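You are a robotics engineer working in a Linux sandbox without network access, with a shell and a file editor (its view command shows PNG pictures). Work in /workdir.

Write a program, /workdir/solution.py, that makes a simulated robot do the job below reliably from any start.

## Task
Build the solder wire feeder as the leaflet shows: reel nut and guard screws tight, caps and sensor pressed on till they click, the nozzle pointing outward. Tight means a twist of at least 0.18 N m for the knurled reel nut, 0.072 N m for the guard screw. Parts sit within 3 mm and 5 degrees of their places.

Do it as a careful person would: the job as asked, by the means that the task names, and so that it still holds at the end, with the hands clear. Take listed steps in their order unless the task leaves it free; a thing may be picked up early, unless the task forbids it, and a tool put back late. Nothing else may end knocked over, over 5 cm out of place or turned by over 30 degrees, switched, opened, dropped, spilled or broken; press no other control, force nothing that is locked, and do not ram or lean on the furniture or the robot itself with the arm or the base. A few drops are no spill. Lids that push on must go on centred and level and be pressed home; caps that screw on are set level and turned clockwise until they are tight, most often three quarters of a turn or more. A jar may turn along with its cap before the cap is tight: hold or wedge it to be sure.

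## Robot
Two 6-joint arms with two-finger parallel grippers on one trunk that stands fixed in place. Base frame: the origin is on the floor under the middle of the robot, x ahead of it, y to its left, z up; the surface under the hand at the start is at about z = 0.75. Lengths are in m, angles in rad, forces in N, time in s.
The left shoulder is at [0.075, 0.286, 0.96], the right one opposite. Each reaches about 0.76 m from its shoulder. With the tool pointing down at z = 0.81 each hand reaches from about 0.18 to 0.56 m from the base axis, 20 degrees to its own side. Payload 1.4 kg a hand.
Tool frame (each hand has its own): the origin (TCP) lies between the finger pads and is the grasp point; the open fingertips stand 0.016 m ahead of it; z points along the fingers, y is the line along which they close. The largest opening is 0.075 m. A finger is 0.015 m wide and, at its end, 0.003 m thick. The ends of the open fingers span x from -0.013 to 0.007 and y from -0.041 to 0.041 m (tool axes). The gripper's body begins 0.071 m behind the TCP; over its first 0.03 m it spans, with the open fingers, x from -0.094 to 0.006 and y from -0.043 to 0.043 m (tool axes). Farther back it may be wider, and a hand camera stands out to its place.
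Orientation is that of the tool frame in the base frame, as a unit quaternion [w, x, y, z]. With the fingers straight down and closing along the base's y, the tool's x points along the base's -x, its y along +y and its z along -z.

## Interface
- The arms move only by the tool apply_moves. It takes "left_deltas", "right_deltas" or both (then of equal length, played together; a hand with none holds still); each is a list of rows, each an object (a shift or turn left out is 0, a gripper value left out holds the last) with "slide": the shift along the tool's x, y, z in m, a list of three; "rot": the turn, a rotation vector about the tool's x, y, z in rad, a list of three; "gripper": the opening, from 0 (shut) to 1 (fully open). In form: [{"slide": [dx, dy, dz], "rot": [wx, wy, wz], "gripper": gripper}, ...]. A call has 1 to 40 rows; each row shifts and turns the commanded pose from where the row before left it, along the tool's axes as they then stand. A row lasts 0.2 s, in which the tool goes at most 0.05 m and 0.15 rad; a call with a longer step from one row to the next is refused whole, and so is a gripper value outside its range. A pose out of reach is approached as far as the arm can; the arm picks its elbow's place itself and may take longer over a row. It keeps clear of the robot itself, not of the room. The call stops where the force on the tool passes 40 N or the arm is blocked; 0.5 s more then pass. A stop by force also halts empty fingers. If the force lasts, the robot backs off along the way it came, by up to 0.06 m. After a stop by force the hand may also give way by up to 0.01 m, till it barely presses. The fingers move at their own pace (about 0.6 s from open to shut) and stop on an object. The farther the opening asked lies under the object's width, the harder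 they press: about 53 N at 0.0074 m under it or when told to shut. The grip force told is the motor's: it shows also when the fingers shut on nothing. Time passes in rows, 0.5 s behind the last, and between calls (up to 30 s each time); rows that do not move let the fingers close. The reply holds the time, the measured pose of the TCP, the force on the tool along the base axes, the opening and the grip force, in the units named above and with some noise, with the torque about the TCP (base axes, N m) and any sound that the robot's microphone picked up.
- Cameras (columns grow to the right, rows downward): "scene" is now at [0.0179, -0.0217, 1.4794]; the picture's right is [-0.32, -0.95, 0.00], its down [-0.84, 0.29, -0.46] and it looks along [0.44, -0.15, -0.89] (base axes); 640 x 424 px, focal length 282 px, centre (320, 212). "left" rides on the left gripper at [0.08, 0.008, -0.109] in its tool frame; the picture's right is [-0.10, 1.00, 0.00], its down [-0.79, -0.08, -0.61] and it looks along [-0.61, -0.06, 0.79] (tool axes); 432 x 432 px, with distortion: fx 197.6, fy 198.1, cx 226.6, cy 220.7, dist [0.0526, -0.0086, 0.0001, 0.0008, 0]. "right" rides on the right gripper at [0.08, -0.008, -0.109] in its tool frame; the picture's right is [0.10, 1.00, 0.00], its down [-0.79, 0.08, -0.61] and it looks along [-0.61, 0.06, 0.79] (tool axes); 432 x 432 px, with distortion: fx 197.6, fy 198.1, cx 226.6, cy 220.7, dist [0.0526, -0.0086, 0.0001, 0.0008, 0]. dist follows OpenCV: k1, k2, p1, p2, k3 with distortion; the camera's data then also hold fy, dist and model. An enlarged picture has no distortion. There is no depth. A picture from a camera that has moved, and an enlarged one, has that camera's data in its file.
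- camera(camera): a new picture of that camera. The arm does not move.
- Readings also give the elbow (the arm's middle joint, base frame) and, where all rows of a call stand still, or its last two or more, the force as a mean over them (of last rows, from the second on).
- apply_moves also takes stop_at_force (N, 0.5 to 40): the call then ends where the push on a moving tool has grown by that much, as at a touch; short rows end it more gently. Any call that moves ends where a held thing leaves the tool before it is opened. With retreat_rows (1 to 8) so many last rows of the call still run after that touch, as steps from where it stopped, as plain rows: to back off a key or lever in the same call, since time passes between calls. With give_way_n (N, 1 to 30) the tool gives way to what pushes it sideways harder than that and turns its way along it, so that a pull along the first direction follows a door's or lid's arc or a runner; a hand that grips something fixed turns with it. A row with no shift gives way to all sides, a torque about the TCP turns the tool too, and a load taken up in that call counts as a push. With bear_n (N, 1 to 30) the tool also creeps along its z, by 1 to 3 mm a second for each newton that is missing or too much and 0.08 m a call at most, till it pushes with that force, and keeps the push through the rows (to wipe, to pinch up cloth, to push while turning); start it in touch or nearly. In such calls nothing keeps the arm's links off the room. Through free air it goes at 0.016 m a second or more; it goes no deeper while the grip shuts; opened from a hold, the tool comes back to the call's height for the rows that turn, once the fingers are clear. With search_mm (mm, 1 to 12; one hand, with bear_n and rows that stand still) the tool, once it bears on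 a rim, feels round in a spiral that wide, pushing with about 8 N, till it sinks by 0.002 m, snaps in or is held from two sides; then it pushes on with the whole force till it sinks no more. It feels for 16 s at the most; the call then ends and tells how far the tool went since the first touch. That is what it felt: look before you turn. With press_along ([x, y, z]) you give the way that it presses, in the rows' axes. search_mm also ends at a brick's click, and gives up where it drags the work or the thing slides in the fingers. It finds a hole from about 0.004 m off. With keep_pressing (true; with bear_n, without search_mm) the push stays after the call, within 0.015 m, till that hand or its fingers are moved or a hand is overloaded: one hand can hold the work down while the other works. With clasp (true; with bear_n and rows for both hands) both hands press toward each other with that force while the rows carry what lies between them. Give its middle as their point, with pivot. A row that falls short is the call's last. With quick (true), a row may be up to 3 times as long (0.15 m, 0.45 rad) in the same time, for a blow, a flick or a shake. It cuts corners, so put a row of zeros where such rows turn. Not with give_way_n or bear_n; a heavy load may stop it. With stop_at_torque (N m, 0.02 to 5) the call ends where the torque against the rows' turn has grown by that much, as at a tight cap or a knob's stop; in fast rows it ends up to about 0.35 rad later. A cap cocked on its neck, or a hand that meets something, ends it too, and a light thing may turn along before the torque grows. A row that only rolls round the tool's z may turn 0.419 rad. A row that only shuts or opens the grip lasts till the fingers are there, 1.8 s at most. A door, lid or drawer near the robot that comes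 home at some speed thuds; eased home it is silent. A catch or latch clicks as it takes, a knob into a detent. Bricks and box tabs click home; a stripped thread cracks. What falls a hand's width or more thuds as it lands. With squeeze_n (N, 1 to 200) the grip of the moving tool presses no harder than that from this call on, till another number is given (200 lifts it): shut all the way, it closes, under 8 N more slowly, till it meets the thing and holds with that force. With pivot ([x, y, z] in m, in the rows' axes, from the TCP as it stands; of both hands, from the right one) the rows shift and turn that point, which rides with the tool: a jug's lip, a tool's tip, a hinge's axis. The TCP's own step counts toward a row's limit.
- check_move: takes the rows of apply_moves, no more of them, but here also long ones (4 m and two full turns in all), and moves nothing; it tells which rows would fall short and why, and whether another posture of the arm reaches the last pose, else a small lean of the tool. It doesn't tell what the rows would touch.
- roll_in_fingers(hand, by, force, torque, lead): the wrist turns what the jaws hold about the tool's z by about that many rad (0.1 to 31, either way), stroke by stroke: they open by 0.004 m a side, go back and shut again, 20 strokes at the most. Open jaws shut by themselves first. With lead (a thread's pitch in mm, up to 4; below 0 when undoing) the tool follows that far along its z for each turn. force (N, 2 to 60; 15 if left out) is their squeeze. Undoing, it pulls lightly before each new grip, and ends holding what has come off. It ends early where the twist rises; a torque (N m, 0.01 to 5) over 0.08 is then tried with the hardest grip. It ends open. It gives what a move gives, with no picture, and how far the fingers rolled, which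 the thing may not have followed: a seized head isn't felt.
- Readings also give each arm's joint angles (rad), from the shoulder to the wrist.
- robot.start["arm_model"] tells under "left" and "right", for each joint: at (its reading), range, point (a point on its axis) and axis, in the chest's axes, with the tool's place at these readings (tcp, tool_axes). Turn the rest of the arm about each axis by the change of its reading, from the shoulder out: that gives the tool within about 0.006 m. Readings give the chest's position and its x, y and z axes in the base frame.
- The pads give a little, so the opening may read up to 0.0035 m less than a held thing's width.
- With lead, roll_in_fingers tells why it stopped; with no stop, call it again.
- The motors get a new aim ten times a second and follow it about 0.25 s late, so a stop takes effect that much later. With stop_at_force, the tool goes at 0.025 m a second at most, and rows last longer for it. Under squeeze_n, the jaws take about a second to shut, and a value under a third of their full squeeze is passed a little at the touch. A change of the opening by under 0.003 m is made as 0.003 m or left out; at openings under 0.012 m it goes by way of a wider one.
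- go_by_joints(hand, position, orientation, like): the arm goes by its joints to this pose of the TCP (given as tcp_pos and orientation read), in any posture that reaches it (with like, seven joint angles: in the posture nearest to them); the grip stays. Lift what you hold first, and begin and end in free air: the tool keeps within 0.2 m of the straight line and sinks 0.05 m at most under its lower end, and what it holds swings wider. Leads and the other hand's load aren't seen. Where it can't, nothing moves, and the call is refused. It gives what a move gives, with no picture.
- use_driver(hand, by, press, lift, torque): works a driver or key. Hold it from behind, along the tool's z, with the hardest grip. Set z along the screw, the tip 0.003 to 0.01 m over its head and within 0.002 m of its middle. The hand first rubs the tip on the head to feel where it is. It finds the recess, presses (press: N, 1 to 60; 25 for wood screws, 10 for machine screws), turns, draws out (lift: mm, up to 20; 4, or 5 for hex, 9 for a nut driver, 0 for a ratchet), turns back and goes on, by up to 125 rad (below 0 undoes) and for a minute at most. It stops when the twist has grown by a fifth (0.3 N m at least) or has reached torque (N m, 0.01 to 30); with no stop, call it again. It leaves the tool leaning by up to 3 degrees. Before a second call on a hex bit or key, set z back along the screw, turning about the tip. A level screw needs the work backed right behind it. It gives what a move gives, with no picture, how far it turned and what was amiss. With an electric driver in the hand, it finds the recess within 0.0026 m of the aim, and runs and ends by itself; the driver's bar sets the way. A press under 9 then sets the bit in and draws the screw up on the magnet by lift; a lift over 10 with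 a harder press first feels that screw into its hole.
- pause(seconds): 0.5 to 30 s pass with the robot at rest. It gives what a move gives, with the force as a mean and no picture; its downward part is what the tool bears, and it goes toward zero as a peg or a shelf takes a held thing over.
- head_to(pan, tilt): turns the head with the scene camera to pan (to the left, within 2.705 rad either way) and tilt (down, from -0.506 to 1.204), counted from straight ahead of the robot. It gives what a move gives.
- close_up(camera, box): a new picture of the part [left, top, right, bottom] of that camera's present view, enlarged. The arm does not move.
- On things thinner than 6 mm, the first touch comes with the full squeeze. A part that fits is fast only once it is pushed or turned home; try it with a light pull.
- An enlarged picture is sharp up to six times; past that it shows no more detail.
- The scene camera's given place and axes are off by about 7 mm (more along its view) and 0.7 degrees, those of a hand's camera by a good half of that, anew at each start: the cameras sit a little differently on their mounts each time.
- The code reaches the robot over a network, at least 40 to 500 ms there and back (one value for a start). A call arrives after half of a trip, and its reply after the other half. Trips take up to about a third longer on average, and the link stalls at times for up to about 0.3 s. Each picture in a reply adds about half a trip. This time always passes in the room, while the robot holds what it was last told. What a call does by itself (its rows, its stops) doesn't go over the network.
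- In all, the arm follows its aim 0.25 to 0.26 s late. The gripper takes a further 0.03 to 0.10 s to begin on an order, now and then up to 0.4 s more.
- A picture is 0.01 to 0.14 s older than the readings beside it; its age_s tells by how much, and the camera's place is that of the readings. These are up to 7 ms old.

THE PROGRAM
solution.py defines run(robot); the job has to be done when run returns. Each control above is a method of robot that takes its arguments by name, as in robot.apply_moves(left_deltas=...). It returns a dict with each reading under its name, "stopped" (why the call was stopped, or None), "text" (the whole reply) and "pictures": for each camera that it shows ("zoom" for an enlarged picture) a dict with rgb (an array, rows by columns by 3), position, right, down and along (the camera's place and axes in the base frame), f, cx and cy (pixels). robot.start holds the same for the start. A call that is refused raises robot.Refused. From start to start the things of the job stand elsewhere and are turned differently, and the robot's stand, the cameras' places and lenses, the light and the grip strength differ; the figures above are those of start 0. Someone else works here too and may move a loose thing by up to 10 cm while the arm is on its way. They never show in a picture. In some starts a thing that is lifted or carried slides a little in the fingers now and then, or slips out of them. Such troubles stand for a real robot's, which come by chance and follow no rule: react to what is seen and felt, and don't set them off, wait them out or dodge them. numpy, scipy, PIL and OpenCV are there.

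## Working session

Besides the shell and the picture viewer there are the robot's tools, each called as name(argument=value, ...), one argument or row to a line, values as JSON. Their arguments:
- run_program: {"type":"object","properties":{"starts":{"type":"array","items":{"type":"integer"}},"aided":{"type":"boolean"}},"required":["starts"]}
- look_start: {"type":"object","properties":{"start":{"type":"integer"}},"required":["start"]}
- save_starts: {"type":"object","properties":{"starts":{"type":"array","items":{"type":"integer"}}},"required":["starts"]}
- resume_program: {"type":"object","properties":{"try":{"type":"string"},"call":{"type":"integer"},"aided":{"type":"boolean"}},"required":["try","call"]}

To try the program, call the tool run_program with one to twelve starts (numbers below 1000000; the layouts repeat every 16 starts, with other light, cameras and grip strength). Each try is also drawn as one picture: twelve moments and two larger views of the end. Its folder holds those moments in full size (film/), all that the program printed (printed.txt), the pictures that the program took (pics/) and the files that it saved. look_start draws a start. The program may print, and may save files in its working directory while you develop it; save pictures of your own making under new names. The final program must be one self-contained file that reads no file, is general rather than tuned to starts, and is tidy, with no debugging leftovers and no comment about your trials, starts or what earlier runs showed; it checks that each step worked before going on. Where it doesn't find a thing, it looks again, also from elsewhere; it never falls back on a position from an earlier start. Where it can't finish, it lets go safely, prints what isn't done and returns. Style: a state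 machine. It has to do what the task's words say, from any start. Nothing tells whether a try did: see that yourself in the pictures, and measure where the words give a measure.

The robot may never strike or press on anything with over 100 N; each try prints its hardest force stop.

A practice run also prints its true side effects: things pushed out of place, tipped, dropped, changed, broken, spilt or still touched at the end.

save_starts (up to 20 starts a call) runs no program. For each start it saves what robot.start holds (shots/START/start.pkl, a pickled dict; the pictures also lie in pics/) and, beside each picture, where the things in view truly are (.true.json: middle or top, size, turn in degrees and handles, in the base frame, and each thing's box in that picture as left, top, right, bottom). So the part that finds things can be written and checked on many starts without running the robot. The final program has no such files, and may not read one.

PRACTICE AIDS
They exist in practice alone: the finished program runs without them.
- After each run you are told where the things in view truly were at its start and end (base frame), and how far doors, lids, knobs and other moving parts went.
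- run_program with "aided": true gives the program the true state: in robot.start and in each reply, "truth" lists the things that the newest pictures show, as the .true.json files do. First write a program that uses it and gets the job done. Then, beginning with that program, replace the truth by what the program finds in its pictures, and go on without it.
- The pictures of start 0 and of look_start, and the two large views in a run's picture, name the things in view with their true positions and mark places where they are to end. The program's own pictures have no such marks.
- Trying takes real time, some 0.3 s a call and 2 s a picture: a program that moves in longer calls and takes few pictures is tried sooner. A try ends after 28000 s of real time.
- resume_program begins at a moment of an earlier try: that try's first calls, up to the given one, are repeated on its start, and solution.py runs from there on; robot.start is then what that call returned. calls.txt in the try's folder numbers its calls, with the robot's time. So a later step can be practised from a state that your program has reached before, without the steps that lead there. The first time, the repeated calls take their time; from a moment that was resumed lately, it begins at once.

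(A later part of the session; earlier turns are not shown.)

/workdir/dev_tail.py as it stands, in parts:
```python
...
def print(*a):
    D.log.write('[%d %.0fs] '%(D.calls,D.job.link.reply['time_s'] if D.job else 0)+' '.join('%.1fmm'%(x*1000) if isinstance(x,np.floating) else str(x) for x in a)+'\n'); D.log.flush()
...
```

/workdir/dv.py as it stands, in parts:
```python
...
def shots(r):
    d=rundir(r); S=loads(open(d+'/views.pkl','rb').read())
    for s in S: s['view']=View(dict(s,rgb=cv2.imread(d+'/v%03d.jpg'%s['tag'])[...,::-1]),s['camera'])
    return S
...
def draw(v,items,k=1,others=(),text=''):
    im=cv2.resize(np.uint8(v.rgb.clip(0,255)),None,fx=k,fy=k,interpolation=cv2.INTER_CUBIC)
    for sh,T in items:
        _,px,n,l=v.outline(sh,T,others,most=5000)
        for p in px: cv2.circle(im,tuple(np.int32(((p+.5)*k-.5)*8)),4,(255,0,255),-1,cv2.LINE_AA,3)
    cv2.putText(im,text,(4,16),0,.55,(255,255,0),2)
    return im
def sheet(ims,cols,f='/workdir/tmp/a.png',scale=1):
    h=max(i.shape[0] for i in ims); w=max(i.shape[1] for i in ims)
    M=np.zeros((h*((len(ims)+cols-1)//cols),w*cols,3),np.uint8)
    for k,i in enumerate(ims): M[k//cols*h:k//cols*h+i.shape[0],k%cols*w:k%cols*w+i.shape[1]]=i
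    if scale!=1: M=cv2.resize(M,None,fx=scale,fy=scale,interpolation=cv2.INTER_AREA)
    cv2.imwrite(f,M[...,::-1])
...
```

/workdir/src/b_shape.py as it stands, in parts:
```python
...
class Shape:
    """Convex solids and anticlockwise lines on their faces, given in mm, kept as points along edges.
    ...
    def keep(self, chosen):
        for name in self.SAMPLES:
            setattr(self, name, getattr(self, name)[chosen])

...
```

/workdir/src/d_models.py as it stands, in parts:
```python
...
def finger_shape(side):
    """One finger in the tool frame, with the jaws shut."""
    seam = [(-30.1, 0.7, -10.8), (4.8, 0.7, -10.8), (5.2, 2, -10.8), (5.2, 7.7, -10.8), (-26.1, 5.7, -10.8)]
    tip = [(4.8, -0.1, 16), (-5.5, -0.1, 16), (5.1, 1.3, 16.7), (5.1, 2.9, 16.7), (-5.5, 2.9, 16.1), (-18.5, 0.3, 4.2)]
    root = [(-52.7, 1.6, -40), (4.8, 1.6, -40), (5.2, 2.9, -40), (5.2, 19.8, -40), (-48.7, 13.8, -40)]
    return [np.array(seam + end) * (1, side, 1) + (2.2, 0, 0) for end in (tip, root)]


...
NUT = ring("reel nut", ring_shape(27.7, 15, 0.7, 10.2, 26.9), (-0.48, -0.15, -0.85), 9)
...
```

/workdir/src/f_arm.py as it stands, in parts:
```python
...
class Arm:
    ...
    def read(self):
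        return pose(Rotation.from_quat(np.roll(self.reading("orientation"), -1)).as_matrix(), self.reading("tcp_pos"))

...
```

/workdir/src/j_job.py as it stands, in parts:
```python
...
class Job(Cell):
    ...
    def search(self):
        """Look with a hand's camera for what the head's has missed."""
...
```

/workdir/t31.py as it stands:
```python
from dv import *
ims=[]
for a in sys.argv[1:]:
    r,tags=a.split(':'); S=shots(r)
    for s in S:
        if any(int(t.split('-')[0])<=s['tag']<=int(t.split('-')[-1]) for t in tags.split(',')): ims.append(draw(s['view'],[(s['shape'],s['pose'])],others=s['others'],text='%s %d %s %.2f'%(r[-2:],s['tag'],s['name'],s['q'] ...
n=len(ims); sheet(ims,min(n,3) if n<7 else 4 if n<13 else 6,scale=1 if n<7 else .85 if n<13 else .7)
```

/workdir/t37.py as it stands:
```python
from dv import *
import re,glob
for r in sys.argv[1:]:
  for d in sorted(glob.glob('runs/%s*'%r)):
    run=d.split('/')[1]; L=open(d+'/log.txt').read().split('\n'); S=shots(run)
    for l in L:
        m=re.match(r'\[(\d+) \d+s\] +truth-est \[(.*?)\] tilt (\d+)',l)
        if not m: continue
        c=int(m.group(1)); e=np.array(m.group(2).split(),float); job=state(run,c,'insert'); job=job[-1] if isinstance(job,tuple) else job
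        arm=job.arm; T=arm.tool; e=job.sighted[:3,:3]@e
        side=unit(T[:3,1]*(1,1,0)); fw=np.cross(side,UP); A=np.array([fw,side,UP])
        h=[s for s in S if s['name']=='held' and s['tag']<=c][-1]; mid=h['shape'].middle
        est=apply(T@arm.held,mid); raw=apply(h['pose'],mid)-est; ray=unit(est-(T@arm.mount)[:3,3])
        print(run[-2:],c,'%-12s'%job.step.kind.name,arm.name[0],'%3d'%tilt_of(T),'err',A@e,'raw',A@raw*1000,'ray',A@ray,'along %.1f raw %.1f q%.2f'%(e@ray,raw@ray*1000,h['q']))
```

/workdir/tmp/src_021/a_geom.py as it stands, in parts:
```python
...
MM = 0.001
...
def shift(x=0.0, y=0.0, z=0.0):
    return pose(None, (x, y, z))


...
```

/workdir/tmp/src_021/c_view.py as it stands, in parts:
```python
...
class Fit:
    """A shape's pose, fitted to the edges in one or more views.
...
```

```bash
cd /workdir && export OMP_NUM_THREADS=1 && cat >> dv.py <<'E'

def tilt_of(T): return round(degrees(np.arctan2(-T[2,0],-T[2,2])))
np.set_printoptions(precision=1, suppress=True, linewidth=200)
E
python t37.py 023 | sed 's/  */ /g; s/\[ /[/g' | sort -k3,3 -s | cut -c1-120
```

```text
49 452 brake disc r 44 err [1.6 -0.3 -0.5] raw [0.5 0.3 -0.1] ray [1. 0.1 -0.3] along 1.7 raw 0.5 q0.99
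49 461 brake disc r 44 err [0.7 0.2 -1. ] raw [0.2 0.2 -0. ] ray [1. 0.1 -0.3] along 0.9 raw 0.2 q0.98
49 468 brake disc r 44 err [0.6 -0.3 -0.4] raw [0.1 0.1 0.1] ray [1. 0.1 -0.2] along 0.6 raw 0.1 q1.00
50 370 brake disc r -20 err [0.5 0.1 0.3] raw [-0.1 0.1 -0.1] ray [0.2 0. -1. ] along -0.2 raw 0.1 q0.83
58 511 brake disc r -21 err [-0.3 -0.5 -0.6] raw [0.1 -0.2 -0.9] ray [0.2 0.1 -1. ] along 0.5 raw 0.9 q0.82
60 356 brake disc r 10 err [-0.1 -0.4 0. ] raw [0.6 0.4 -0.1] ray [0.7 0.1 -0.7] along -0.1 raw 0.5 q0.90
49 538 collar r 1 err [-0.4 1.7 -0.4] raw [0.3 0.1 -0.4] ray [0.6 0.1 -0.8] along 0.3 raw 0.5 q0.94
50 415 collar r 0 err [0.5 -0.8 -0.6] raw [0.3 0. -0.3] ray [0.5 0. -0.8] along 0.7 raw 0.4 q0.91
58 553 collar l 35 err [-0.8 0.1 0.2] raw [1.3 0.1 0.1] ray [0.9 -0.1 -0.4] along -0.8 raw 1.2 q0.99
60 404 collar r 0 err [-0.3 -0.7 0.1] raw [-0.1 0. -0. ] ray [0.6 0.1 -0.8] along -0.3 raw -0.1 q0.94
49 71 drive roller r 10 err [-0. -1. -0.9] raw [0.5 0. -0.3] ray [0.7 0.1 -0.7] along 0.6 raw 0.6 q0.98
50 68 drive roller r 19 err [0.3 0.2 0.1] raw [2.1 0.6 -0.9] ray [0.8 0. -0.6] along 0.2 raw 2.2 q1.00
58 68 drive roller r -10 err [0.2 -0. -1. ] raw [0.1 0.2 -1. ] ray [0.4 0.1 -0.9] along 1.0 raw 1.0 q0.91
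60 74 drive roller r 0 err [1.3 0.1 -1.9] raw [-0.4 0.2 0.1] ray [0.6 0.1 -0.8] along 2.3 raw -0.3 q0.95
49 317 guard r 0 err [-0.8 -0.6 0.4] raw [0.1 -0. -0.2] ray [0.5 0.1 -0.8] along -0.8 raw 0.2 q0.91
49 340 guard screw r 48 err [0.1 -0.2 -0.3] raw [0.9 0.1 -0.2] ray [1. 0.1 -0.2] along 0.2 raw 0.9 q0.80
49 383 guard screw r 48 err [1.2 0.8 -0.4] raw [1.6 0.1 -0.1] ray [1. 0.1 -0.2] along 1.4 raw 1.6 q0.96
49 391 guard screw r 48 err [0.3 0.1 -0.6] raw [1.5 0.1 -0.3] ray [1. 0.1 -0.2] along 0.4 raw 1.6 q0.93
49 400 guard screw r 47 err [0.9 0.5 -0. ] raw [1.3 0.2 -0.3] ray [1. 0.1 -0.2] along 0.9 raw 1.3 q0.97
50 228 guard r 0 err [0.7 0.1 0.7] raw [0.1 0. -0.3] ray [0.5 0. -0.8] along -0.2 raw 0.4 q0.96
50 249 guard screw r -38 err [-0.7 -0.5 -3. ] raw [1.5 -0.9 -1.1] ray [-0.1 0. -1. ] along 3.0 raw 0.9 q0.93
50 257 guard screw r -39 err [-0.6 -0.5 -2.6] raw [-0.1 0.1 -2.7] ray [-0.1 0. -1. ] along 2.6 raw 2.7 q0.95
50 311 guard screw r 58 err [2.3 0.8 0.4] raw [1.1 0.1 -0. ] ray [1. 0. -0.] along 2.3 raw 1.1 q0.90
50 319 guard screw r 59 err [1.9 1.2 -0.3] raw [1.1 0. -0.2] ray [1. 0. -0.] along 2.0 raw 1.1 q0.88
50 327 guard screw r 58 err [0.7 0.8 -0. ] raw [0.3 -0. -0.1] ray [1. 0. -0.] along 0.8 raw 0.3 q0.92
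58 262 guard r 0 err [-0.9 0.1 0.4] raw [0.1 0. -0.5] ray [0.5 0.1 -0.8] along -0.8 raw 0.5 q0.93
58 302 guard screw r 58 err [1.6 -0.3 -0.3] raw [-0.4 0.4 -0.3] ray [1. 0.1 -0. ] along 1.6 raw -0.4 q0.84
58 374 guard screw r 68 err [1.1 -0.6 0.1] raw [-0.3 -0.2 -0.3] ray [1. 0.1 0.1] along 1.1 raw -0.3 q0.63
58 382 guard screw r 69 err [0.8 0.1 0.1] raw [1.4 0.2 -0. ] ray [1. 0.1 0.2] along 0.9 raw 1.4 q0.71
58 389 guard screw r 69 err [0.7 -0.3 0.4] raw [1.5 0.2 0.1] ray [1. 0.1 0.2] along 0.8 raw 1.5 q0.74
60 225 guard r 0 err [-1. 0.8 -0.4] raw [0.1 -0.1 -0.1] ray [0.6 0.1 -0.8] along -0.2 raw 0.1 q0.90
60 244 guard screw r 48 err [1.2 2. -4.7] raw [-0.1 -0.2 -0.1] ray [1. 0.1 -0.1] along 2.0 raw -0.1 q0.88
60 254 guard screw r 47 err [1.1 1.9 -4.3] raw [-0.1 -0.3 0.5] ray [1. 0.1 -0.2] along 1.9 raw -0.2 q0.89
60 263 guard screw r 47 err [0.7 2.1 -4.2] raw [0.4 -0. -0.1] ray [1. 0.1 -0.2] along 1.5 raw 0.4 q0.72
60 275 guard screw r 72 err [-1.1 -0.7 -0.6] raw [0.2 -0.2 0.1] ray [1. 0.1 0.3] along -1.3 raw 0.2 q0.94
60 304 guard screw r 47 err [1.2 -0.9 -1. ] raw [0.6 -0.2 -0.1] ray [1. 0.1 -0.2] along 1.3 raw 0.6 q0.80
60 312 guard screw r 48 err [-0.3 -0.6 -0.9] raw [-0.1 0. 0. ] ray [1. 0.1 -0.2] along -0.2 raw -0.1 q0.69
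49 206 inlet guide r 21 err [0.8 1.2 -0.9] raw [-0.5 -0. 0.2] ray [0.8 0.1 -0.6] along 1.3 raw -0.5 q0.82
50 175 inlet guide r 19 err [-0.7 -0.3 0.3] raw [-0.8 0.1 0.3] ray [0.8 0. -0.6] along -0.7 raw -0.8 q0.73
58 191 inlet guide r 0 err [-1.5 -0.7 1.8] raw [-0.2 0. 0.1] ray [0.5 0.1 -0.8] along -2.4 raw -0.2 q0.92
60 187 inlet guide r 20 err [-0.3 -0.2 -0. ] raw [-1.1 0. 0.8] ray [0.8 0.1 -0.6] along -0.3 raw -1.4 q0.83
49 260 nozzle r 20 err [-1.7 0.4 0.7] raw [-0.3 0. 0.2] ray [0.8 0.1 -0.6] along -1.7 raw -0.4 q0.84
49 269 nozzle r 20 err [-2.1 0.4 0.5] raw [0.1 -0. 0.1] ray [0.8 0.1 -0.6] along -1.9 raw -0.0 q0.86
50 209 nozzle r 10 err [-0.6 -0.6 1.1] raw [-0.3 0.1 0.4] ray [0.6 0. -0.8] along -1.3 raw -0.5 q0.86
58 239 nozzle r 20 err [-1.5 -0.5 0.3] raw [-0. -0.2 0. ] ray [0.8 0.1 -0.6] along -1.4 raw -0.1 q0.84
60 203 nozzle r -9 err [0.8 -0.8 -1.6] raw [-0.4 -0.2 0.9] ray [0.4 0.2 -0.9] along 1.7 raw -1.0 q0.81
49 46 pinch roller r 20 err [-1. -0.5 0.4] raw [0.6 -0.8 0.5] ray [0.8 0.1 -0.6] along -1.1 raw 0.1 q1.00
50 44 pinch roller r -10 err [0.1 0.4 -1.5] raw [-0.6 0. -1.7] ray [0.4 0. -0.9] along 1.4 raw 1.4 q0.94
58 43 pinch roller r -1 err [-0.2 0.3 -0.4] raw [0.4 0.5 0.3] ray [0.5 0.1 -0.8] along 0.3 raw -0.0 q0.95
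60 51 pinch roller r -10 err [-0.8 0.3 -0.6] raw [-1.6 0.4 -0.6] ray [0.4 0.1 -0.9] along 0.2 raw -0.1 q0.99
49 512 reel r 27 err [0.6 -1. -0.9] raw [-0.2 -0. 0. ] ray [0.8 0.1 -0.6] along 0.9 raw -0.2 q0.71
49 561 reel nut r 0 err [-1. 1.5 0.4] raw [0.7 0.1 -0.9] ray [0.5 0.1 -0.8] along -0.7 raw 1.1 q0.81
50 389 reel r 0 err [1. -0.5 -0.8] raw [0. 0.1 0.2] ray [0.5 0. -0.9] along 1.2 raw -0.2 q0.85
50 437 reel nut l 28 err [-2.9 0.8 1.1] raw [6.1 0.2 -3.4] ray [0.9 -0. -0.5] along -3.1 raw 6.9 q0.84
58 529 reel r 0 err [-0.1 1.1 -1.5] raw [0. -0.1 -0.1] ray [0.5 0.1 -0.9] along 1.3 raw 0.1 q0.79
58 578 reel nut r 0 err [-0.7 0.8 1. ] raw [1.1 0.2 -1.7] ray [0.5 0.1 -0.8] along -1.1 raw 2.0 q0.86
58 589 reel nut r -1 err [-2.2 -0.4 1.9] raw [0.4 0. -0.8] ray [0.5 0.1 -0.8] along -2.8 raw 0.9 q0.87
60 377 reel r 27 err [-0.1 -0.3 -1.8] raw [-0. -0. 0.2] ray [0.8 0.1 -0.6] along 0.9 raw -0.1 q0.72
60 428 reel nut r 0 err [-1.9 0.9 0.9] raw [0.5 0.1 -0.6] ray [0.6 0.1 -0.8] along -1.7 raw 0.7 q0.79
49 94 roller cap r 29 err [-0.3 -0.1 -0.7] raw [1.9 0.5 -1.3] ray [0.9 0.1 -0.5] along 0.0 raw 2.3 q0.98
49 122 roller cap r 44 err [-3.2 -1. 0.5] raw [-0.6 0.8 0. ] ray [1. 0.1 -0.3] along -3.3 raw -0.5 q0.92
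50 91 roller cap r 0 err [0.4 0.1 -1.6] raw [1.4 0.4 -2. ] ray [0.6 0. -0.8] along 1.6 raw 2.4 q0.92
50 114 roller cap r -20 err [1. 0.8 -2.1] raw [0.9 0.4 -2.9] ray [0.2 0.1 -1. ] along 2.3 raw 3.0 q0.97
58 92 roller cap r 0 err [-0.6 -0.5 -1.1] raw [1.1 0.3 -2.1] ray [0.5 0.1 -0.8] along 0.6 raw 2.3 q0.90
58 113 roller cap r -20 err [-0.3 0.5 -2.3] raw [0.9 0. -1.9] ray [0.2 0.1 -1. ] along 2.2 raw 2.1 q0.96
60 96 roller cap r 10 err [1.9 0.6 -1.7] raw [1.5 0.3 -1.6] ray [0.7 0.1 -0.7] along 2.6 raw 2.2 q0.92
60 122 roller cap r 0 err [1.4 -0.1 -2.3] raw [0.6 0.3 -0.9] ray [0.6 0.1 -0.8] along 2.7 raw 1.1 q0.92
49 180 sensor r 0 err [0.1 -0.5 0.1] raw [0.9 0.7 -0.4] ray [0.5 0.1 -0.8] along -0.1 raw 0.9 q0.77
50 153 sensor r -1 err [-0.1 0.2 0.4] raw [0.2 0.2 0.5] ray [0.5 0. -0.8] along -0.4 raw -0.3 q0.77
58 170 sensor r 0 err [0.1 -0.7 0.1] raw [0.5 -0.5 0.2] ray [0.5 0.1 -0.8] along -0.1 raw 0.1 q0.79
60 164 sensor r 0 err [-0.1 0.5 0.5] raw [-0.7 0.8 1.7] ray [0.6 0.1 -0.8] along -0.4 raw -1.7 q0.77
```

```bash
cd /workdir && export OMP_NUM_THREADS=1 && grep -h "floor" runs/023*/log.txt runs/021*/log.txt | sed 's/  */ /g' | tr '\n' ';'; echo; for s in 49 50 58 60; do echo "== $s"; python - $s <<'E'
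import re,sys
L=open('runs/023_start%s/log.txt'%sys.argv[1]).read().split('\n'); pk=None
for l in L:
    if ' PICK ' in l: pk=re.sub(r'\[.*?\] cost \S+','',l.split('PICK')[1]).split('>')[0]; t=ly=None
    elif 'lying' in l and pk: ly=re.search(r'\d\.\d\d \[.*?\]',l).group(0)
    elif 'touch' in l and pk: t=l.split('touch')[1]
    elif ' held ' in l and pk and 'w' in l and 'left the' not in l: print(re.sub(r' +',' ','%s | %s | t%s | %s'%(pk,ly,t,re.search(r'w\d.*?\]',l).group(0))).replace('[ ','[')); pk=None
E
done
```

```text
[416 822s] floor 1.3mm [0.1 0.7 4.3];[433 868s] floor 0.0mm [-2.7 -1.5 4.5];[341 668s] floor 2.0mm [0.2 0.9 5. ];[351 699s] floor 1.8mm [0.5 0.5 5.2];[403 935s] floor -0.1mm [2.5 1.3 6. ];[416 964s] floor 0.1mm [4.1 2.7 6.1];[427 989s] floor 0.3mm [-1.5 -0.3 5.2];[493 1200s] floor 1.3mm [2.4 1.8 5.4];[324 747s] floor 1.2mm [-0.4 0. 5.5];[334 782s] floor 0.6mm [-0.7 1.5 4.8];[447 861s] floor 1.8mm [-2.6 0.2 5.9];[456 873s] floor 1.8mm [0.2 0.8 5.8];[467 888s] floor 1.7mm [0.1 0. 6. ];[478 903s] floor 2.3mm [-0.7 -0.4 4.9];[487 916s] floor 1.8mm [0.5 0.4 6.1];[498 931s] floor 1.6mm [0.2 2.1 6.5];[508 945s] floor 5.0mm [2.1 2.2 7.3];[517 959s] floor 4.8mm [2. 0.8 5.9];[526 972s] floor 4.4mm [-2.2 -0.8 5.1];[536 986s] floor 4.4mm [-1.5 -0.4 6.5];[547 1001s] floor 4.2mm [-0.4 -0.4 5. ];[557 1015s] floor 5.1mm [-0.7 0.7 5.2];[352 755s] floor -0.3mm [0.9 0. 7.4];[431 1045s] floor 1.3mm [2.9 1.5 6. ];[525 1089s] floor 2.5mm [0.2 1.2 6.7];[536 1108s] floor 1.9mm [-1.6 1.5 5.8];[547 1126s] floor 2.2mm [0. 0.1 3.8];[557 1142s] floor 1.5mm [1.3 1.9 7.1];[568 1160s] floor 1.3mm [1.6 1.9 5.5];[581 1181s] floor 1.3mm [-2.1 0.6 5.7];[592 1200s] floor 0.4mm [0.1 0.2 4.5];
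== 49
 pinch roller right tilt 20 | 1.00 [-0.7 -4.2 -0.7] | t 1.0mm 0.6mm [0.9 0.1 8.2] | w22.7 [-0.4 0.1 0.8]
 drive roller right tilt 10 | 0.97 [0. -2. -0.6] | t 2.1mm 1.7mm [-1.6 2.5 6.2] | w22.7 [-0.4 0. 0.8]
 roller cap right tilt 28 | 0.98 [2.7 -2.6 -2.3] | t 0.2mm 0.5mm [-0.6 -0.1 6.9] | w11.9 [-1.5 0.1 2.3]
 roller cap right tilt 44 | 0.99 [4.4 1.1 -1.2] | t -0.4mm -0.7mm [0.1 0. 6.2] | w11.7 [0.6 0.1 -1. ]
 sensor left tilt 0 | 0.82 [-7.6 -3.5 -3.6] | t -1.7mm 0.2mm [0.9 0.8 7. ] | w27.1 [-0.1 -0. 0.3]
 sensor right tilt 44 | 0.81 [4. 1.4 2.4] | t 4.1mm 1.3mm [2. 0.9 0.9] | w27.3 [-1.4 -0.2 0.8]
 sensor right tilt 0 | 0.78 [-1.8 -3.3 0.2] | tNone | w15.4 [-0.6 0.1 0.7]
 inlet guide right tilt 28 | 0.78 [1.8 0.1 -2.7] | tNone | w20.9 [1.1 -0.2 -1.6]
 nozzle left tilt 44 | 0.83 [-2.8 -4.9 -4.6] | tNone | w20.9 [-0.5 -0.1 0.4]
 nozzle right tilt 20 | 0.84 [6.8 1.4 0.2] | tNone | w20.9 [-0.2 0.1 -0.5]
 guard right tilt 0 | 0.94 [-3.3 -1.9 -2.2] | t -0.0mm 1.5mm [-0.5 1.6 6.9] | w45.1 [-2.2 0. 1.1]
 guard screw right tilt -30 | 0.53 [-1.8 -7.1 -0. ] | t 0.6mm -0.1mm [-1.9 -1.7 5.9] | w7.7 [-0.4 -0. 1.2]
 guard screw right tilt 0 | 0.64 [2.7 -4.3 -1.6] | t -0.4mm -0.6mm [0.7 0.5 5.2] | w7.7 [0.7 0.9 -1.3]
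 guard screw right tilt -30 | 0.57 [-6. -0.3 -0.9] | t 4.3mm 3.2mm [-1.7 1. 7. ] | w7.7 [-1.2 -0.3 1.7]
 brake disc right tilt 44 | 0.99 [1.3 0.2 -1.3] | t 0.3mm 0.4mm [-9.2 -1.6 5.5] | w38.5 [-1. 0.1 1.3]
 reel left tilt 44 | 0.66 [-2.5 -2.3 -5. ] | tNone | w54.3 [-0.6 0.9 3. ]
 reel right tilt 28 | 0.81 [7. -2.3 1.1] | tNone | w55.2 [-1.1 -0. -3.8]
 collar right tilt 0 | 0.14 [-0.4 -4.4 -0.3] | t 0.3mm 0.8mm [-2.3 0.6 8.7] | w30.4 [-0.9 0.1 0.6]
 reel nut right tilt 0 | 0.77 [-1.8 -0.4 -0.5] | t 2.6mm 2.0mm [-3.3 -1.5 5.9] | w26.4 [-1.8 0.2 1.8]
== 50
 pinch roller right tilt -10 | 0.96 [-1.5 -1.4 -0.6] | t 0.8mm 0.3mm [5.9 3.3 6.7] | w22.4 [-0.8 0.1 0.9]
 drive roller right tilt 20 | 0.97 [0.3 1.3 -0.4] | t 1.9mm 1.2mm [-5.2 -2.5 3.1] | w22.8 [-1.1 -0. 0.2]
 roller cap right tilt 0 | 0.86 [-2.5 2.6 0.9] | t 4.1mm 2.6mm [-2.7 -3.4 6.1] | w12.0 [-1.3 0. 3.1]
 roller cap right tilt -20 | 0.86 [-2.3 -0.9 -0.5] | t 3.1mm 2.4mm [4.9 0.8 5.6] | w11.8 [-2.1 0.1 2.5]
 sensor right tilt 40 | 0.75 [-2.3 -0.9 1.8] | t 3.2mm 0.7mm [-2.6 -1.8 7.9] | w27.2 [-0.4 -0.2 0.1]
 sensor right tilt 0 | 0.75 [0.6 0.4 -0. ] | tNone | w15.6 [-0.6 -0.1 -0.7]
 inlet guide right tilt 20 | 0.79 [-0.8 -1.1 -0.1] | tNone | w21.2 [0.3 -0.1 -1.1]
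 nozzle left tilt 0 | 0.83 [-1.9 0.4 -5.2] | tNone | w21.0 [-0. 0.1 -0.1]
 nozzle right tilt 10 | 0.84 [1.3 -2.1 0.3] | tNone | w21.0 [0.3 -0.1 -0.7]
 guard right tilt 0 | 0.77 [-4.1 -3.1 -0.3] | t 2.1mm 1.6mm [-0.6 0.4 6.8] | w45.2 [-2.3 0.1 1.7]
 guard screw right tilt 40 | 0.89 [-3.3 -5.6 -0.1] | t 3.4mm 2.5mm [-3.7 -0.1 5.3] | w7.6 [-1.3 -0. 2.3]
 guard screw right tilt 0 | 0.65 [-3.3 1.4 -0.6] | t 3.4mm 2.7mm [-0.2 -3.1 6.6] | w7.6 [-0.6 -0. 1.5]
 guard screw right tilt -30 | 0.64 [-3.4 -1. 1.5] | t 2.6mm 0.8mm [2.3 -5.3 7.8] | w7.8 [0.2 1.1 -6. ]
 guard screw right tilt -20 | 0.52 [-2.8 -4.3 0.1] | t 2.7mm 1.4mm [-0.2 -3.2 1.1] | w7.6 [0.3 0.2 2. ]
 brake disc right tilt -20 | 0.92 [-3. -1.6 2.9] | t 5.8mm 2.2mm [1.5 -2. 5.9] | w38.0 [0.5 -0. 2.6]
 reel right tilt 0 | 0.91 [-3.6 -0.9 -0.8] | tNone | w55.2 [-0.9 0.1 0.1]
 collar right tilt 0 | 0.88 [-3.8 -0.5 -0.4] | t 2.3mm 1.7mm [0. -1.4 5.6] | w30.8 [-1. 0. 0.7]
 reel nut left tilt 28 | 0.84 [-0.1 3.2 -3.5] | t -0.0mm 2.0mm [-0.1 -0.4 0.5] | w26.4 [-6.2 -0.2 10.5]
== 58
 pinch roller right tilt 0 | 0.93 [-2.4 -0.2 -0.3] | t 2.0mm 1.3mm [-1.1 0.1 7.5] | w22.6 [0.6 0.2 1.5]
 drive roller right tilt -10 | 0.93 [0.3 0.2 -0.9] | t 2.6mm 2.3mm [2.4 0. 4.1] | w22.8 [-0.8 0.1 1.7]
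 roller cap right tilt 0 | 0.94 [-3.5 1.5 -0.6] | t 2.1mm 1.4mm [0.1 2. 6.2] | w11.8 [-1.7 0.2 1.9]
 roller cap right tilt -20 | 0.84 [-2.3 2.3 -0. ] | t 4.0mm 3.0mm [4.2 -1.1 5.8] | w11.8 [-1.6 0.2 2.2]
 sensor left tilt 0 | 0.84 [-1.9 0.7 -1.3] | t 0.7mm 0.7mm [0.8 -0.3 -0.2] | w26.9 [-0.4 -0. 1.5]
 sensor left tilt -30 | 0.64 [-1.4 -0.3 2. ] | t 4.5mm 2.0mm [1.7 -0.8 6. ] | w27.1 [-0.4 -0. 1.4]
 sensor right tilt 0 | 0.77 [3.1 1.2 1.1] | tNone | w15.4 [-0.2 0.1 0. ]
 inlet guide right tilt 0 | 0.92 [1.7 2. -0.2] | tNone | w13.0 [-0.6 0.3 -1. ]
 nozzle left tilt 35 | 0.81 [-0.2 -1.3 -4.2] | tNone | w21.1 [-1.4 -0.1 0.5]
 nozzle right tilt 20 | 0.85 [8.1 -3.6 -0.7] | tNone | w21.1 [-0.7 0.1 -1.2]
 guard right tilt 0 | 0.94 [-3.2 2.1 0.5] | t 2.1mm 1.7mm [0.1 0.8 7.8] | w45.1 [-2. 0.1 2.1]
 guard screw right tilt 0 | 0.70 [-3.5 4.3 -0.2] | t 1.0mm 0.1mm [-2.4 1. 5.9] | w14.9 [-1.7 3.6 2. ]
 guard screw right tilt -20 | 0.39 [0.1 -2.1 -0.1] | t 4.0mm 2.8mm [-0.4 0.7 5.9] | w7.7 [-0.5 0. 1.6]
 guard screw right tilt 0 | 0.68 [0.5 2.4 -4.5] | t 1.4mm 2.7mm [-1.1 0.8 5.3] | w7.7 [-4.3 0.4 5.1]
 guard screw right tilt 0 | 0.71 [1.3 -0.9 -0.7] | t 2.5mm 1.8mm [0. 0.6 5.4] | w7.7 [0.2 0.2 1.4]
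 guard screw right tilt -10 | 0.68 [-1. 0.7 -4. ] | t 3.3mm 4.4mm [-2.5 -2.7 6.9] | w7.7 [1.3 0.5 0.9]
 brake disc right tilt -20 | 0.88 [1.8 4.5 0.7] | t 5.5mm 4.1mm [-0.3 -3.8 5.7] | w38.2 [-1.1 0.1 2. ]
 reel right tilt 0 | 0.88 [1.2 2.8 2.4] | tNone | w55.2 [-1.2 0.2 -0.1]
 collar left tilt 35 | 0.95 [1.1 0.9 -4.2] | t -1.5mm 1.2mm [-4.3 1.3 6.5] | w30.2 [-2. -0.1 1.9]
 reel nut right tilt 0 | 0.79 [1. 3.7 -1.1] | t 2.1mm 2.0mm [-2. -1. 4.7] | w26.4 [-2.4 0.3 3.2]
== 60
 pinch roller right tilt -10 | 0.99 [1.2 1. 0.8] | t 2.6mm 1.1mm [-2.4 -1.3 4.4] | w22.3 [-0. 0. 1.]
 drive roller right tilt 0 | 0.95 [0.3 2.3 -1.4] | t 1.1mm 1.3mm [-3.7 -1.6 6.1] | w22.8 [0.5 0.1 0.2]
 roller cap right tilt 10 | 0.92 [1.1 1.9 -1.7] | t 1.6mm 1.5mm [-1.5 -0.7 5. ] | w11.8 [-2.1 0.1 2.1]
 roller cap right tilt 0 | 0.88 [1.3 1.6 -1.6] | t 1.8mm 1.6mm [-1.2 -0.4 6. ] | w11.8 [-1.6 0.1 1.1]
 sensor left tilt 44 | 0.77 [0.8 -1.7 -6.6] | t -5.5mm -1.0mm [-0.2 1.4 4.6] | w26.9 [-0.8 0.1 2.7]
 sensor right tilt 0 | 0.80 [-1. 8.7 2.7] | tNone | w15.6 [-0.6 -0. -0.5]
 inlet guide right tilt 28 | 0.79 [-0.5 5.3 1.2] | tNone | w21.1 [2. -0.1 -3.6]
 nozzle right tilt -10 | 0.75 [-1. 4.3 2.9] | tNone | w13.0 [1.2 -0.3 -0.8]
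 guard right tilt 0 | 0.92 [3. 1.4 0.6] | t 2.2mm 0.6mm [-1.2 0.6 6.5] | w45.1 [-0.6 0. 0.6]
 guard screw right tilt -30 | 0.70 [6.5 -2. 0.3] | t 3.9mm 2.7mm [1. 4.3 4.4] | w7.7 [-2.4 -1.1 -2.4]
 guard screw right tilt -30 | 0.68 [-0. 4.6 -0.8] | t 3.4mm 2.8mm [-4.5 -1.7 7.1] | w7.7 [1.7 1.6 1.7]
 brake disc right tilt 10 | 0.98 [0.1 3.6 -0.7] | t 1.7mm 1.3mm [-1.2 -0.2 4.8] | w38.6 [-1.9 0.1 1.4]
 reel right tilt 28 | 0.77 [1.5 1.9 0.8] | tNone | w55.0 [0.4 0.1 -0.3]
 collar right tilt 0 | 0.87 [-1.6 3.8 2.1] | t 3.5mm 0.7mm [2.7 0.4 6.7] | w30.2 [0.3 0.1 0.7]
 reel nut right tilt 0 | 0.79 [-1. 1.7 1.2] | t 2.4mm 0.5mm [-0.5 -1.4 5.8] | w26.4 [-0.4 0.2 1.9]
```

```bash
cd /workdir && export OMP_NUM_THREADS=1 && cat > t38.py <<'E'
from dv import *
def one(side):
    s=Shape(finger_shape(side),spacing=.7); s.keep((abs(s.point[:,2]+10.8*MM)>1e-6)&(s.point[:,2]>-34*MM)); return s
F={s:one(s) for s in (1,-1)}
for run in sys.argv[1:]:
    rows=[]
    for s in shots(run):
        if s['name'] not in('lying','check','held'): continue
        v=s['view']; T=s['tool']; w=s['width']; ys=[]
        for side in (1,-1):
            st=T@shift(0,side*w/2,0); oth=[(s['shape'],s['pose'],MM)] if s['name']=='held' else []
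            f=Fit([v],F[side],st,(.001,.002,.001,1e-4,1e-4,1e-4),oth,axes=T[:3,:3],reach=8)
            ys.append((*(inv(st)@f.pose)[:3,3]*1000,f.quality,f.length))
        ys=np.array(ys)
        if ys[:,3].min()>.6 and ys[:,4].min()>120: rows.append((s['name']=='held',w*1000,ys[0,1]-ys[1,1],*ys.mean(0)[:3]))
    R=np.array(rows)
    for h in (0,1):
        for lo,hi in ((0,15),(15,25),(25,35),(35,50),(50,80)):
            r=R[(R[:,0]==h)&(R[:,1]>=lo)&(R[:,1]<hi)]
            if len(r): print(run,'held' if h else 'open',len(r),np.round(np.median(r[:,1:],0),2).tolist())
E
python t38.py 023_start49 023_start58 023_start60
```

```text
023_start49 open 9 [27.7, 0.11, -0.18, -0.04, -0.07]
023_start49 open 8 [40.9, 0.07, -0.1, -0.02, 0.02]
023_start49 open 3 [64.9, 0.18, -0.11, 0.04, 0.04]
023_start49 held 8 [7.7, -0.09, 0.11, -0.09, -0.28]
023_start49 held 8 [20.9, -0.14, 0.28, 0.02, -0.3]
023_start49 held 4 [27.2, -0.25, 0.2, 0.03, -0.07]
023_start49 held 4 [38.5, -0.18, 0.0, 0.03, -0.02]
023_start49 held 3 [54.3, 0.12, -0.05, -0.01, -0.04]
023_start58 open 4 [18.0, 0.13, -0.26, 0.05, 0.03]
023_start58 open 16 [27.85, 0.12, -0.18, 0.01, -0.02]
023_start58 open 15 [41.3, -0.02, -0.12, -0.0, 0.04]
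023_start58 open 2 [65.0, 0.17, -0.25, 0.04, 0.05]
023_start58 held 11 [7.7, -0.13, 0.21, -0.0, -0.32]
023_start58 held 5 [21.1, -0.32, 0.19, 0.04, -0.2]
023_start58 held 5 [26.9, -0.15, 0.14, -0.06, -0.08]
023_start58 held 2 [41.65, -0.01, -0.19, 0.04, 0.17]
023_start58 held 1 [55.2, 0.04, -0.11, 0.04, 0.02]
023_start60 open 1 [21.6, 0.13, 0.02, 0.06, -0.05]
023_start60 open 11 [31.7, 0.08, -0.13, -0.03, -0.0]
023_start60 open 5 [42.5, 0.03, -0.09, -0.01, 0.01]
023_start60 open 2 [64.9, 0.17, -0.19, 0.06, 0.06]
023_start60 held 10 [7.7, -0.12, 0.13, -0.06, -0.31]
023_start60 held 5 [21.1, -0.24, 0.35, -0.0, -0.37]
023_start60 held 3 [26.9, -0.06, 0.09, 0.01, -0.11]
023_start60 held 2 [41.85, -0.0, -0.06, 0.06, 0.03]
023_start60 held 1 [55.0, -0.07, -0.04, 0.09, -0.06]
```

```bash
cd /workdir && export OMP_NUM_THREADS=1 && python t31.py 023_start50:425,436,291 023_start49:216,224,363,491,525 023_start60:27,243,253,271 > /dev/null; python lg.py 023_start49 214 224;  python lg.py 023_start58 199 202; python lg.py 023_start49 279 292; python lg.py 023_start49 360 365
```

```text
214 seated 0.73 [-0.4 0.9 -0.8] [0.6 0.2 0.5]
214 truth-seat [0 0.6 0] tilt 0 yaw 0
214 PICK nozzle [585 -18.6 746.3] cost 4.4 right tilt 35>35 stage [422 -508.7]
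216 lying nozzle 0.66 [2.6 1.7 -4.6] [0 -0.1 0.2]
219 MISS 
222 PICK nozzle [586.9 -16.9 746.3] cost 6.0 right tilt 35>35 stage [422 -508.7]
224 lying nozzle 0.00 [5.8 -8.1 0] [0 0 -95.5]
224 lying nozzle 0.00 [14.4 -13 0] [0 0 -179.7]
224 lying nozzle 0.00 [-8.2 7.3 0.1] [0 0 46.3]
224 lying nozzle 0.00 [16.6 -3.4 0.4] [0 0 168.8]
224 lying nozzle 0.00 [17.1 -3.1 0.1] [0 0 169.1]
224 lying nozzle 0.00 [20.8 1.1 0.4] [0 0 -142.9]
224 lying nozzle 0.00 [6.3 -4.4 0.1] [0 0 -10.7]
224 SURVEY 

199 seated 0.85 [0.1 -0.3 -1.4] [0.2 -0.4 0.2]
199 truth-seat [-0.6 0.2 0] tilt 0 yaw 0
199 PICK nozzle [477.7 140.9 749.9] cost 3.2 left tilt 10>10 stage [359.2 -6.1]
202 lying nozzle 0.00 [18.3 -12.8 0] [0 0 -179.2]
202 lying nozzle 0.00 [17.1 -6.7 0] [0 0 96.6]
202 lying nozzle 0.00 [14.7 -10.9 -0.1] [0 0 120.8]
202 lying nozzle 0.00 [21.7 -11.1 0.1] [0 0 85.1]
202 lying nozzle 0.00 [-13.8 -4.6 0.1] [0 0 -0.9]
202 lying nozzle 0.00 [17 -11.2 0.1] [0 0 -70.2]
202 lying nozzle 0.00 [16.3 -12.1 -0.1] [0 0 -57.6]
202 SURVEY 

279 seated 0.89 [0.4 0.7 -0.9] [-0.4 0 -0.1]
279 truth-seat [-0.5 0.9 0] tilt 0 yaw 0
279 PICK guard [428.5 -413 745.7] cost 0.2 right tilt 0>0 mount
281 lying guard 0.96 [-2.9 -0.9 -2.2] [-0.2 0.4 0.4]
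284 touch 0.0mm 1.4mm [2.3 0.2 6.3]
290 HOVER 
291 apply_moves {} -> stopped in row 5 (right hand): the held thing left the tool
291 REPLAN 
291 LOST 
291 SURVEY 

361 HOVER 
363 held guard screw 0.84 w7.7 [0.7 0.9 -1.3] [0 13.9 0.1]
364 chassis right 0.85 2555 [-1.3 1 0] [0.3 0.4 -0.6]
364 REPLAN 
364 SET_ASIDE 
364 STAGE 
```

View /workdir/tmp/a.png

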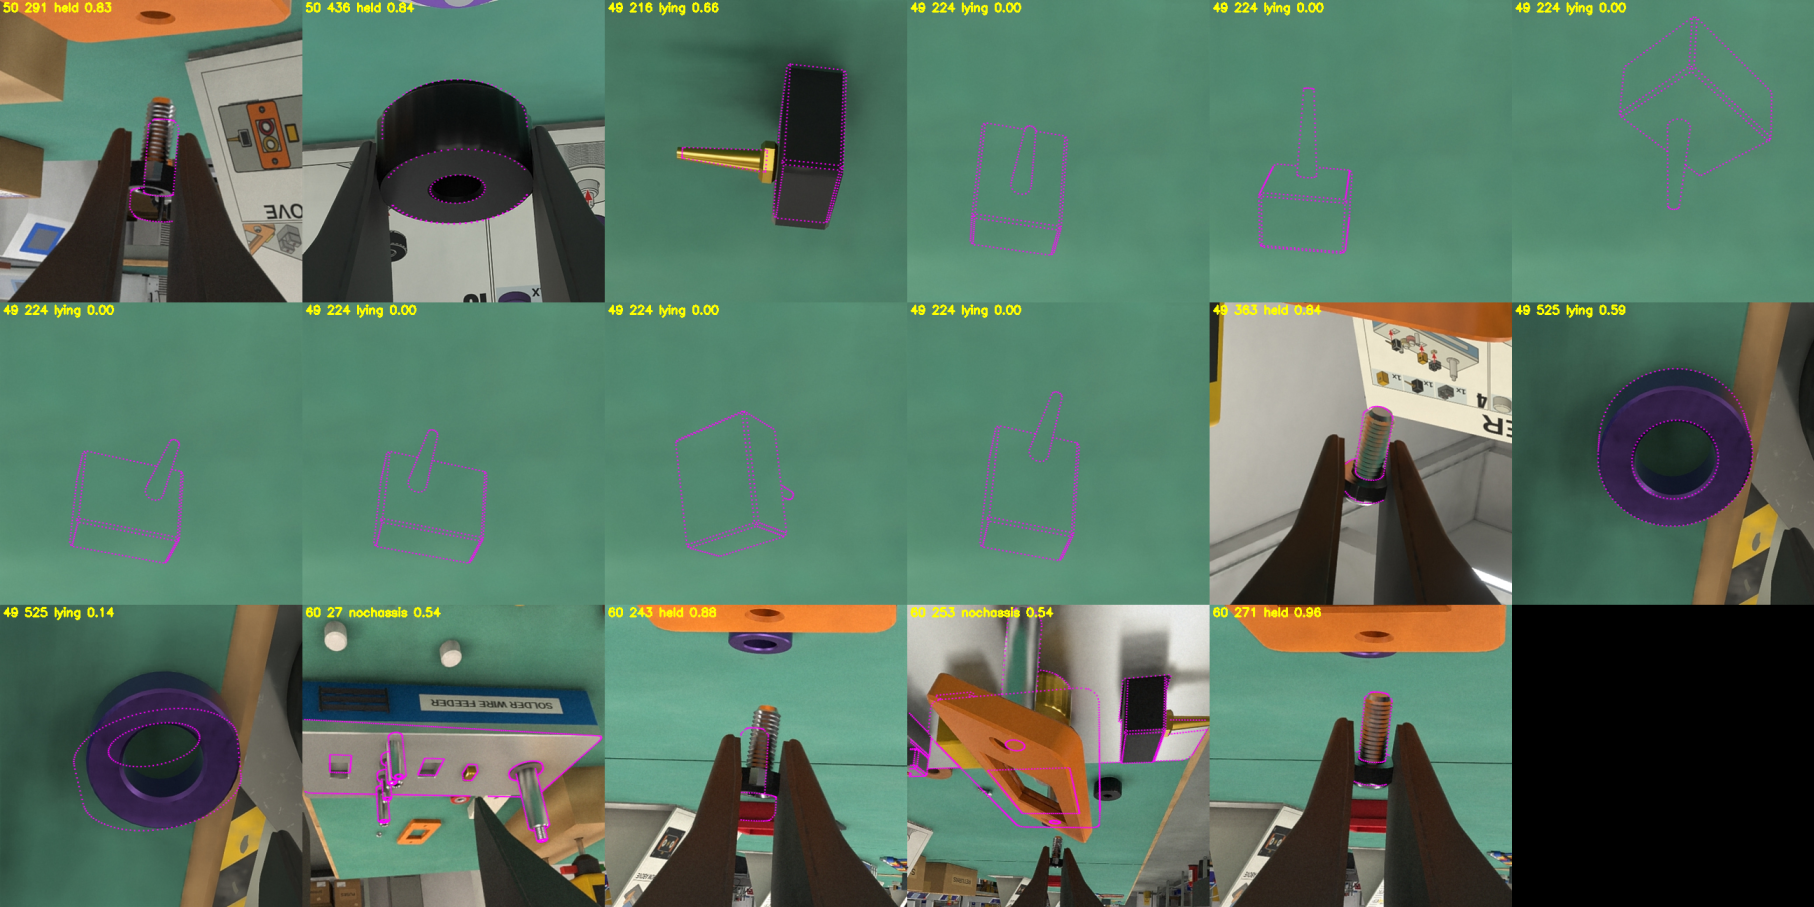

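```bash
cd /workdir && export OMP_NUM_THREADS=1 && cat dimfit.py; cat > t39.py <<'E'
from dv import *
ims=[]
for r in ('49','50','58','60'):
    for s in shots('023_start'+r):
        if s['shape'] is NUT.shape or (s['name']=='check' and abs(s['shape'].radius-NUT.shape.radius)<1e-6):
            v=s['view']; v.rgb=255*(v.rgb/255)**.55; ims.append(draw(v,[(s['shape'],s['pose'])],others=s['others'],text='%s %d %s %.2f'%(r,s['tag'],s['name'],s['q'])))
sheet(ims[:12],4)
E
python t39.py
```

```text
from dv import *
from scipy.spatial import cKDTree
def dimfit(build,par,free,groups,reaches=(6,4,3,2,1.5,1.5),leeway=(.01,)*3+(.06,)*3,sig=3.0):
    """groups: list of [views,pose,others]"""
    par=dict(par); p0=dict(par)
    for w in reaches:
        sh=build(**par); meas=[]
        for g in groups:
            m=[]
            for v in g[0]:
                _,px,n,l=v.outline(sh,g[1],g[2],most=700)
                if len(px)<4: m.append(None); continue
                o,s=v.nearest_edges(px,n,w); m.append((px,n,o,s*l/12))
            meas.append(m)
        def move(sh2,gi,T):
            out=[]
            for v,m in zip(groups[gi][0],meas[gi]):
                if m is None: continue
                _,px,n,l=v.outline(sh2,T,(),most=9000)
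                dbl=lambda n:np.c_[n[:,0]**2-n[:,1]**2,2*n[:,0]*n[:,1]]*8
                d,j=cKDTree(np.c_[px,dbl(n)]).query(np.c_[m[0],dbl(m[1])])
                r=((px[j]-m[0])*n[j]).sum(1)*np.sign((n[j]*m[1]).sum(1))
                out.append(np.where(d<12,r,0))
            return np.concatenate(out)
        G=len(groups); base=[move(sh,i,groups[i][1]) for i in range(G)]
        o=np.concatenate([m[2] for ms in meas for m in ms if m]); wt=np.concatenate([m[3] for ms in meas for m in ms if m])
        J=np.zeros((len(o),len(free)+6*G)); e=0.08
        for k,nm in enumerate(free):
            s2=build(**{**par,nm:par[nm]+e})
            J[:,k]=np.concatenate([move(s2,i,groups[i][1])-base[i] for i in range(G)])/e
        def pert(T,d):
            c=apply(T,sh.middle); return pose(rot(d[3:]),c+d[:3])@shift(*-c)@T
        a=0
        for i in range(G):
            for k in range(6):
                d=np.zeros(6); d[k]=1e-4 if k<3 else 1e-3
                J[a:a+len(base[i]),len(free)+6*i+k]=(move(sh,i,pert(groups[i][1],d))-base[i])/d[k]
            a+=len(base[i])
        J[:,:len(free)]=J[:,:len(free)].clip(-15,15)
        P=np.diag(np.r_[[1/sig**2]*len(free),np.tile(1/np.square(leeway),G)]); x=np.zeros(J.shape[1])
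        dr=np.r_[[par[n]-p0[n] for n in free],np.zeros(6*G)]
        for _ in range(5):
            W=wt/(1+((o-J@x)/(.6*w))**2)**2/(.5*w)**2
            N=J.T@(J*W[:,None])+P; x=np.linalg.solve(N,J.T@(W*o)-P@dr)
        for k,nm in enumerate(free): par[nm]+=x[k]
        for i in range(G): groups[i][1]=pert(groups[i][1],x[len(free)+6*i:][:6])
    sd=np.sqrt(np.diag(inv(N)))
    print(' '.join(f'{n}={par[n]:.2f}({sd[k]:.2f})' for k,n in enumerate(free)),'inl %.2f'%((wt*(abs(o)<1)).sum()/wt.sum()))
    return par
```

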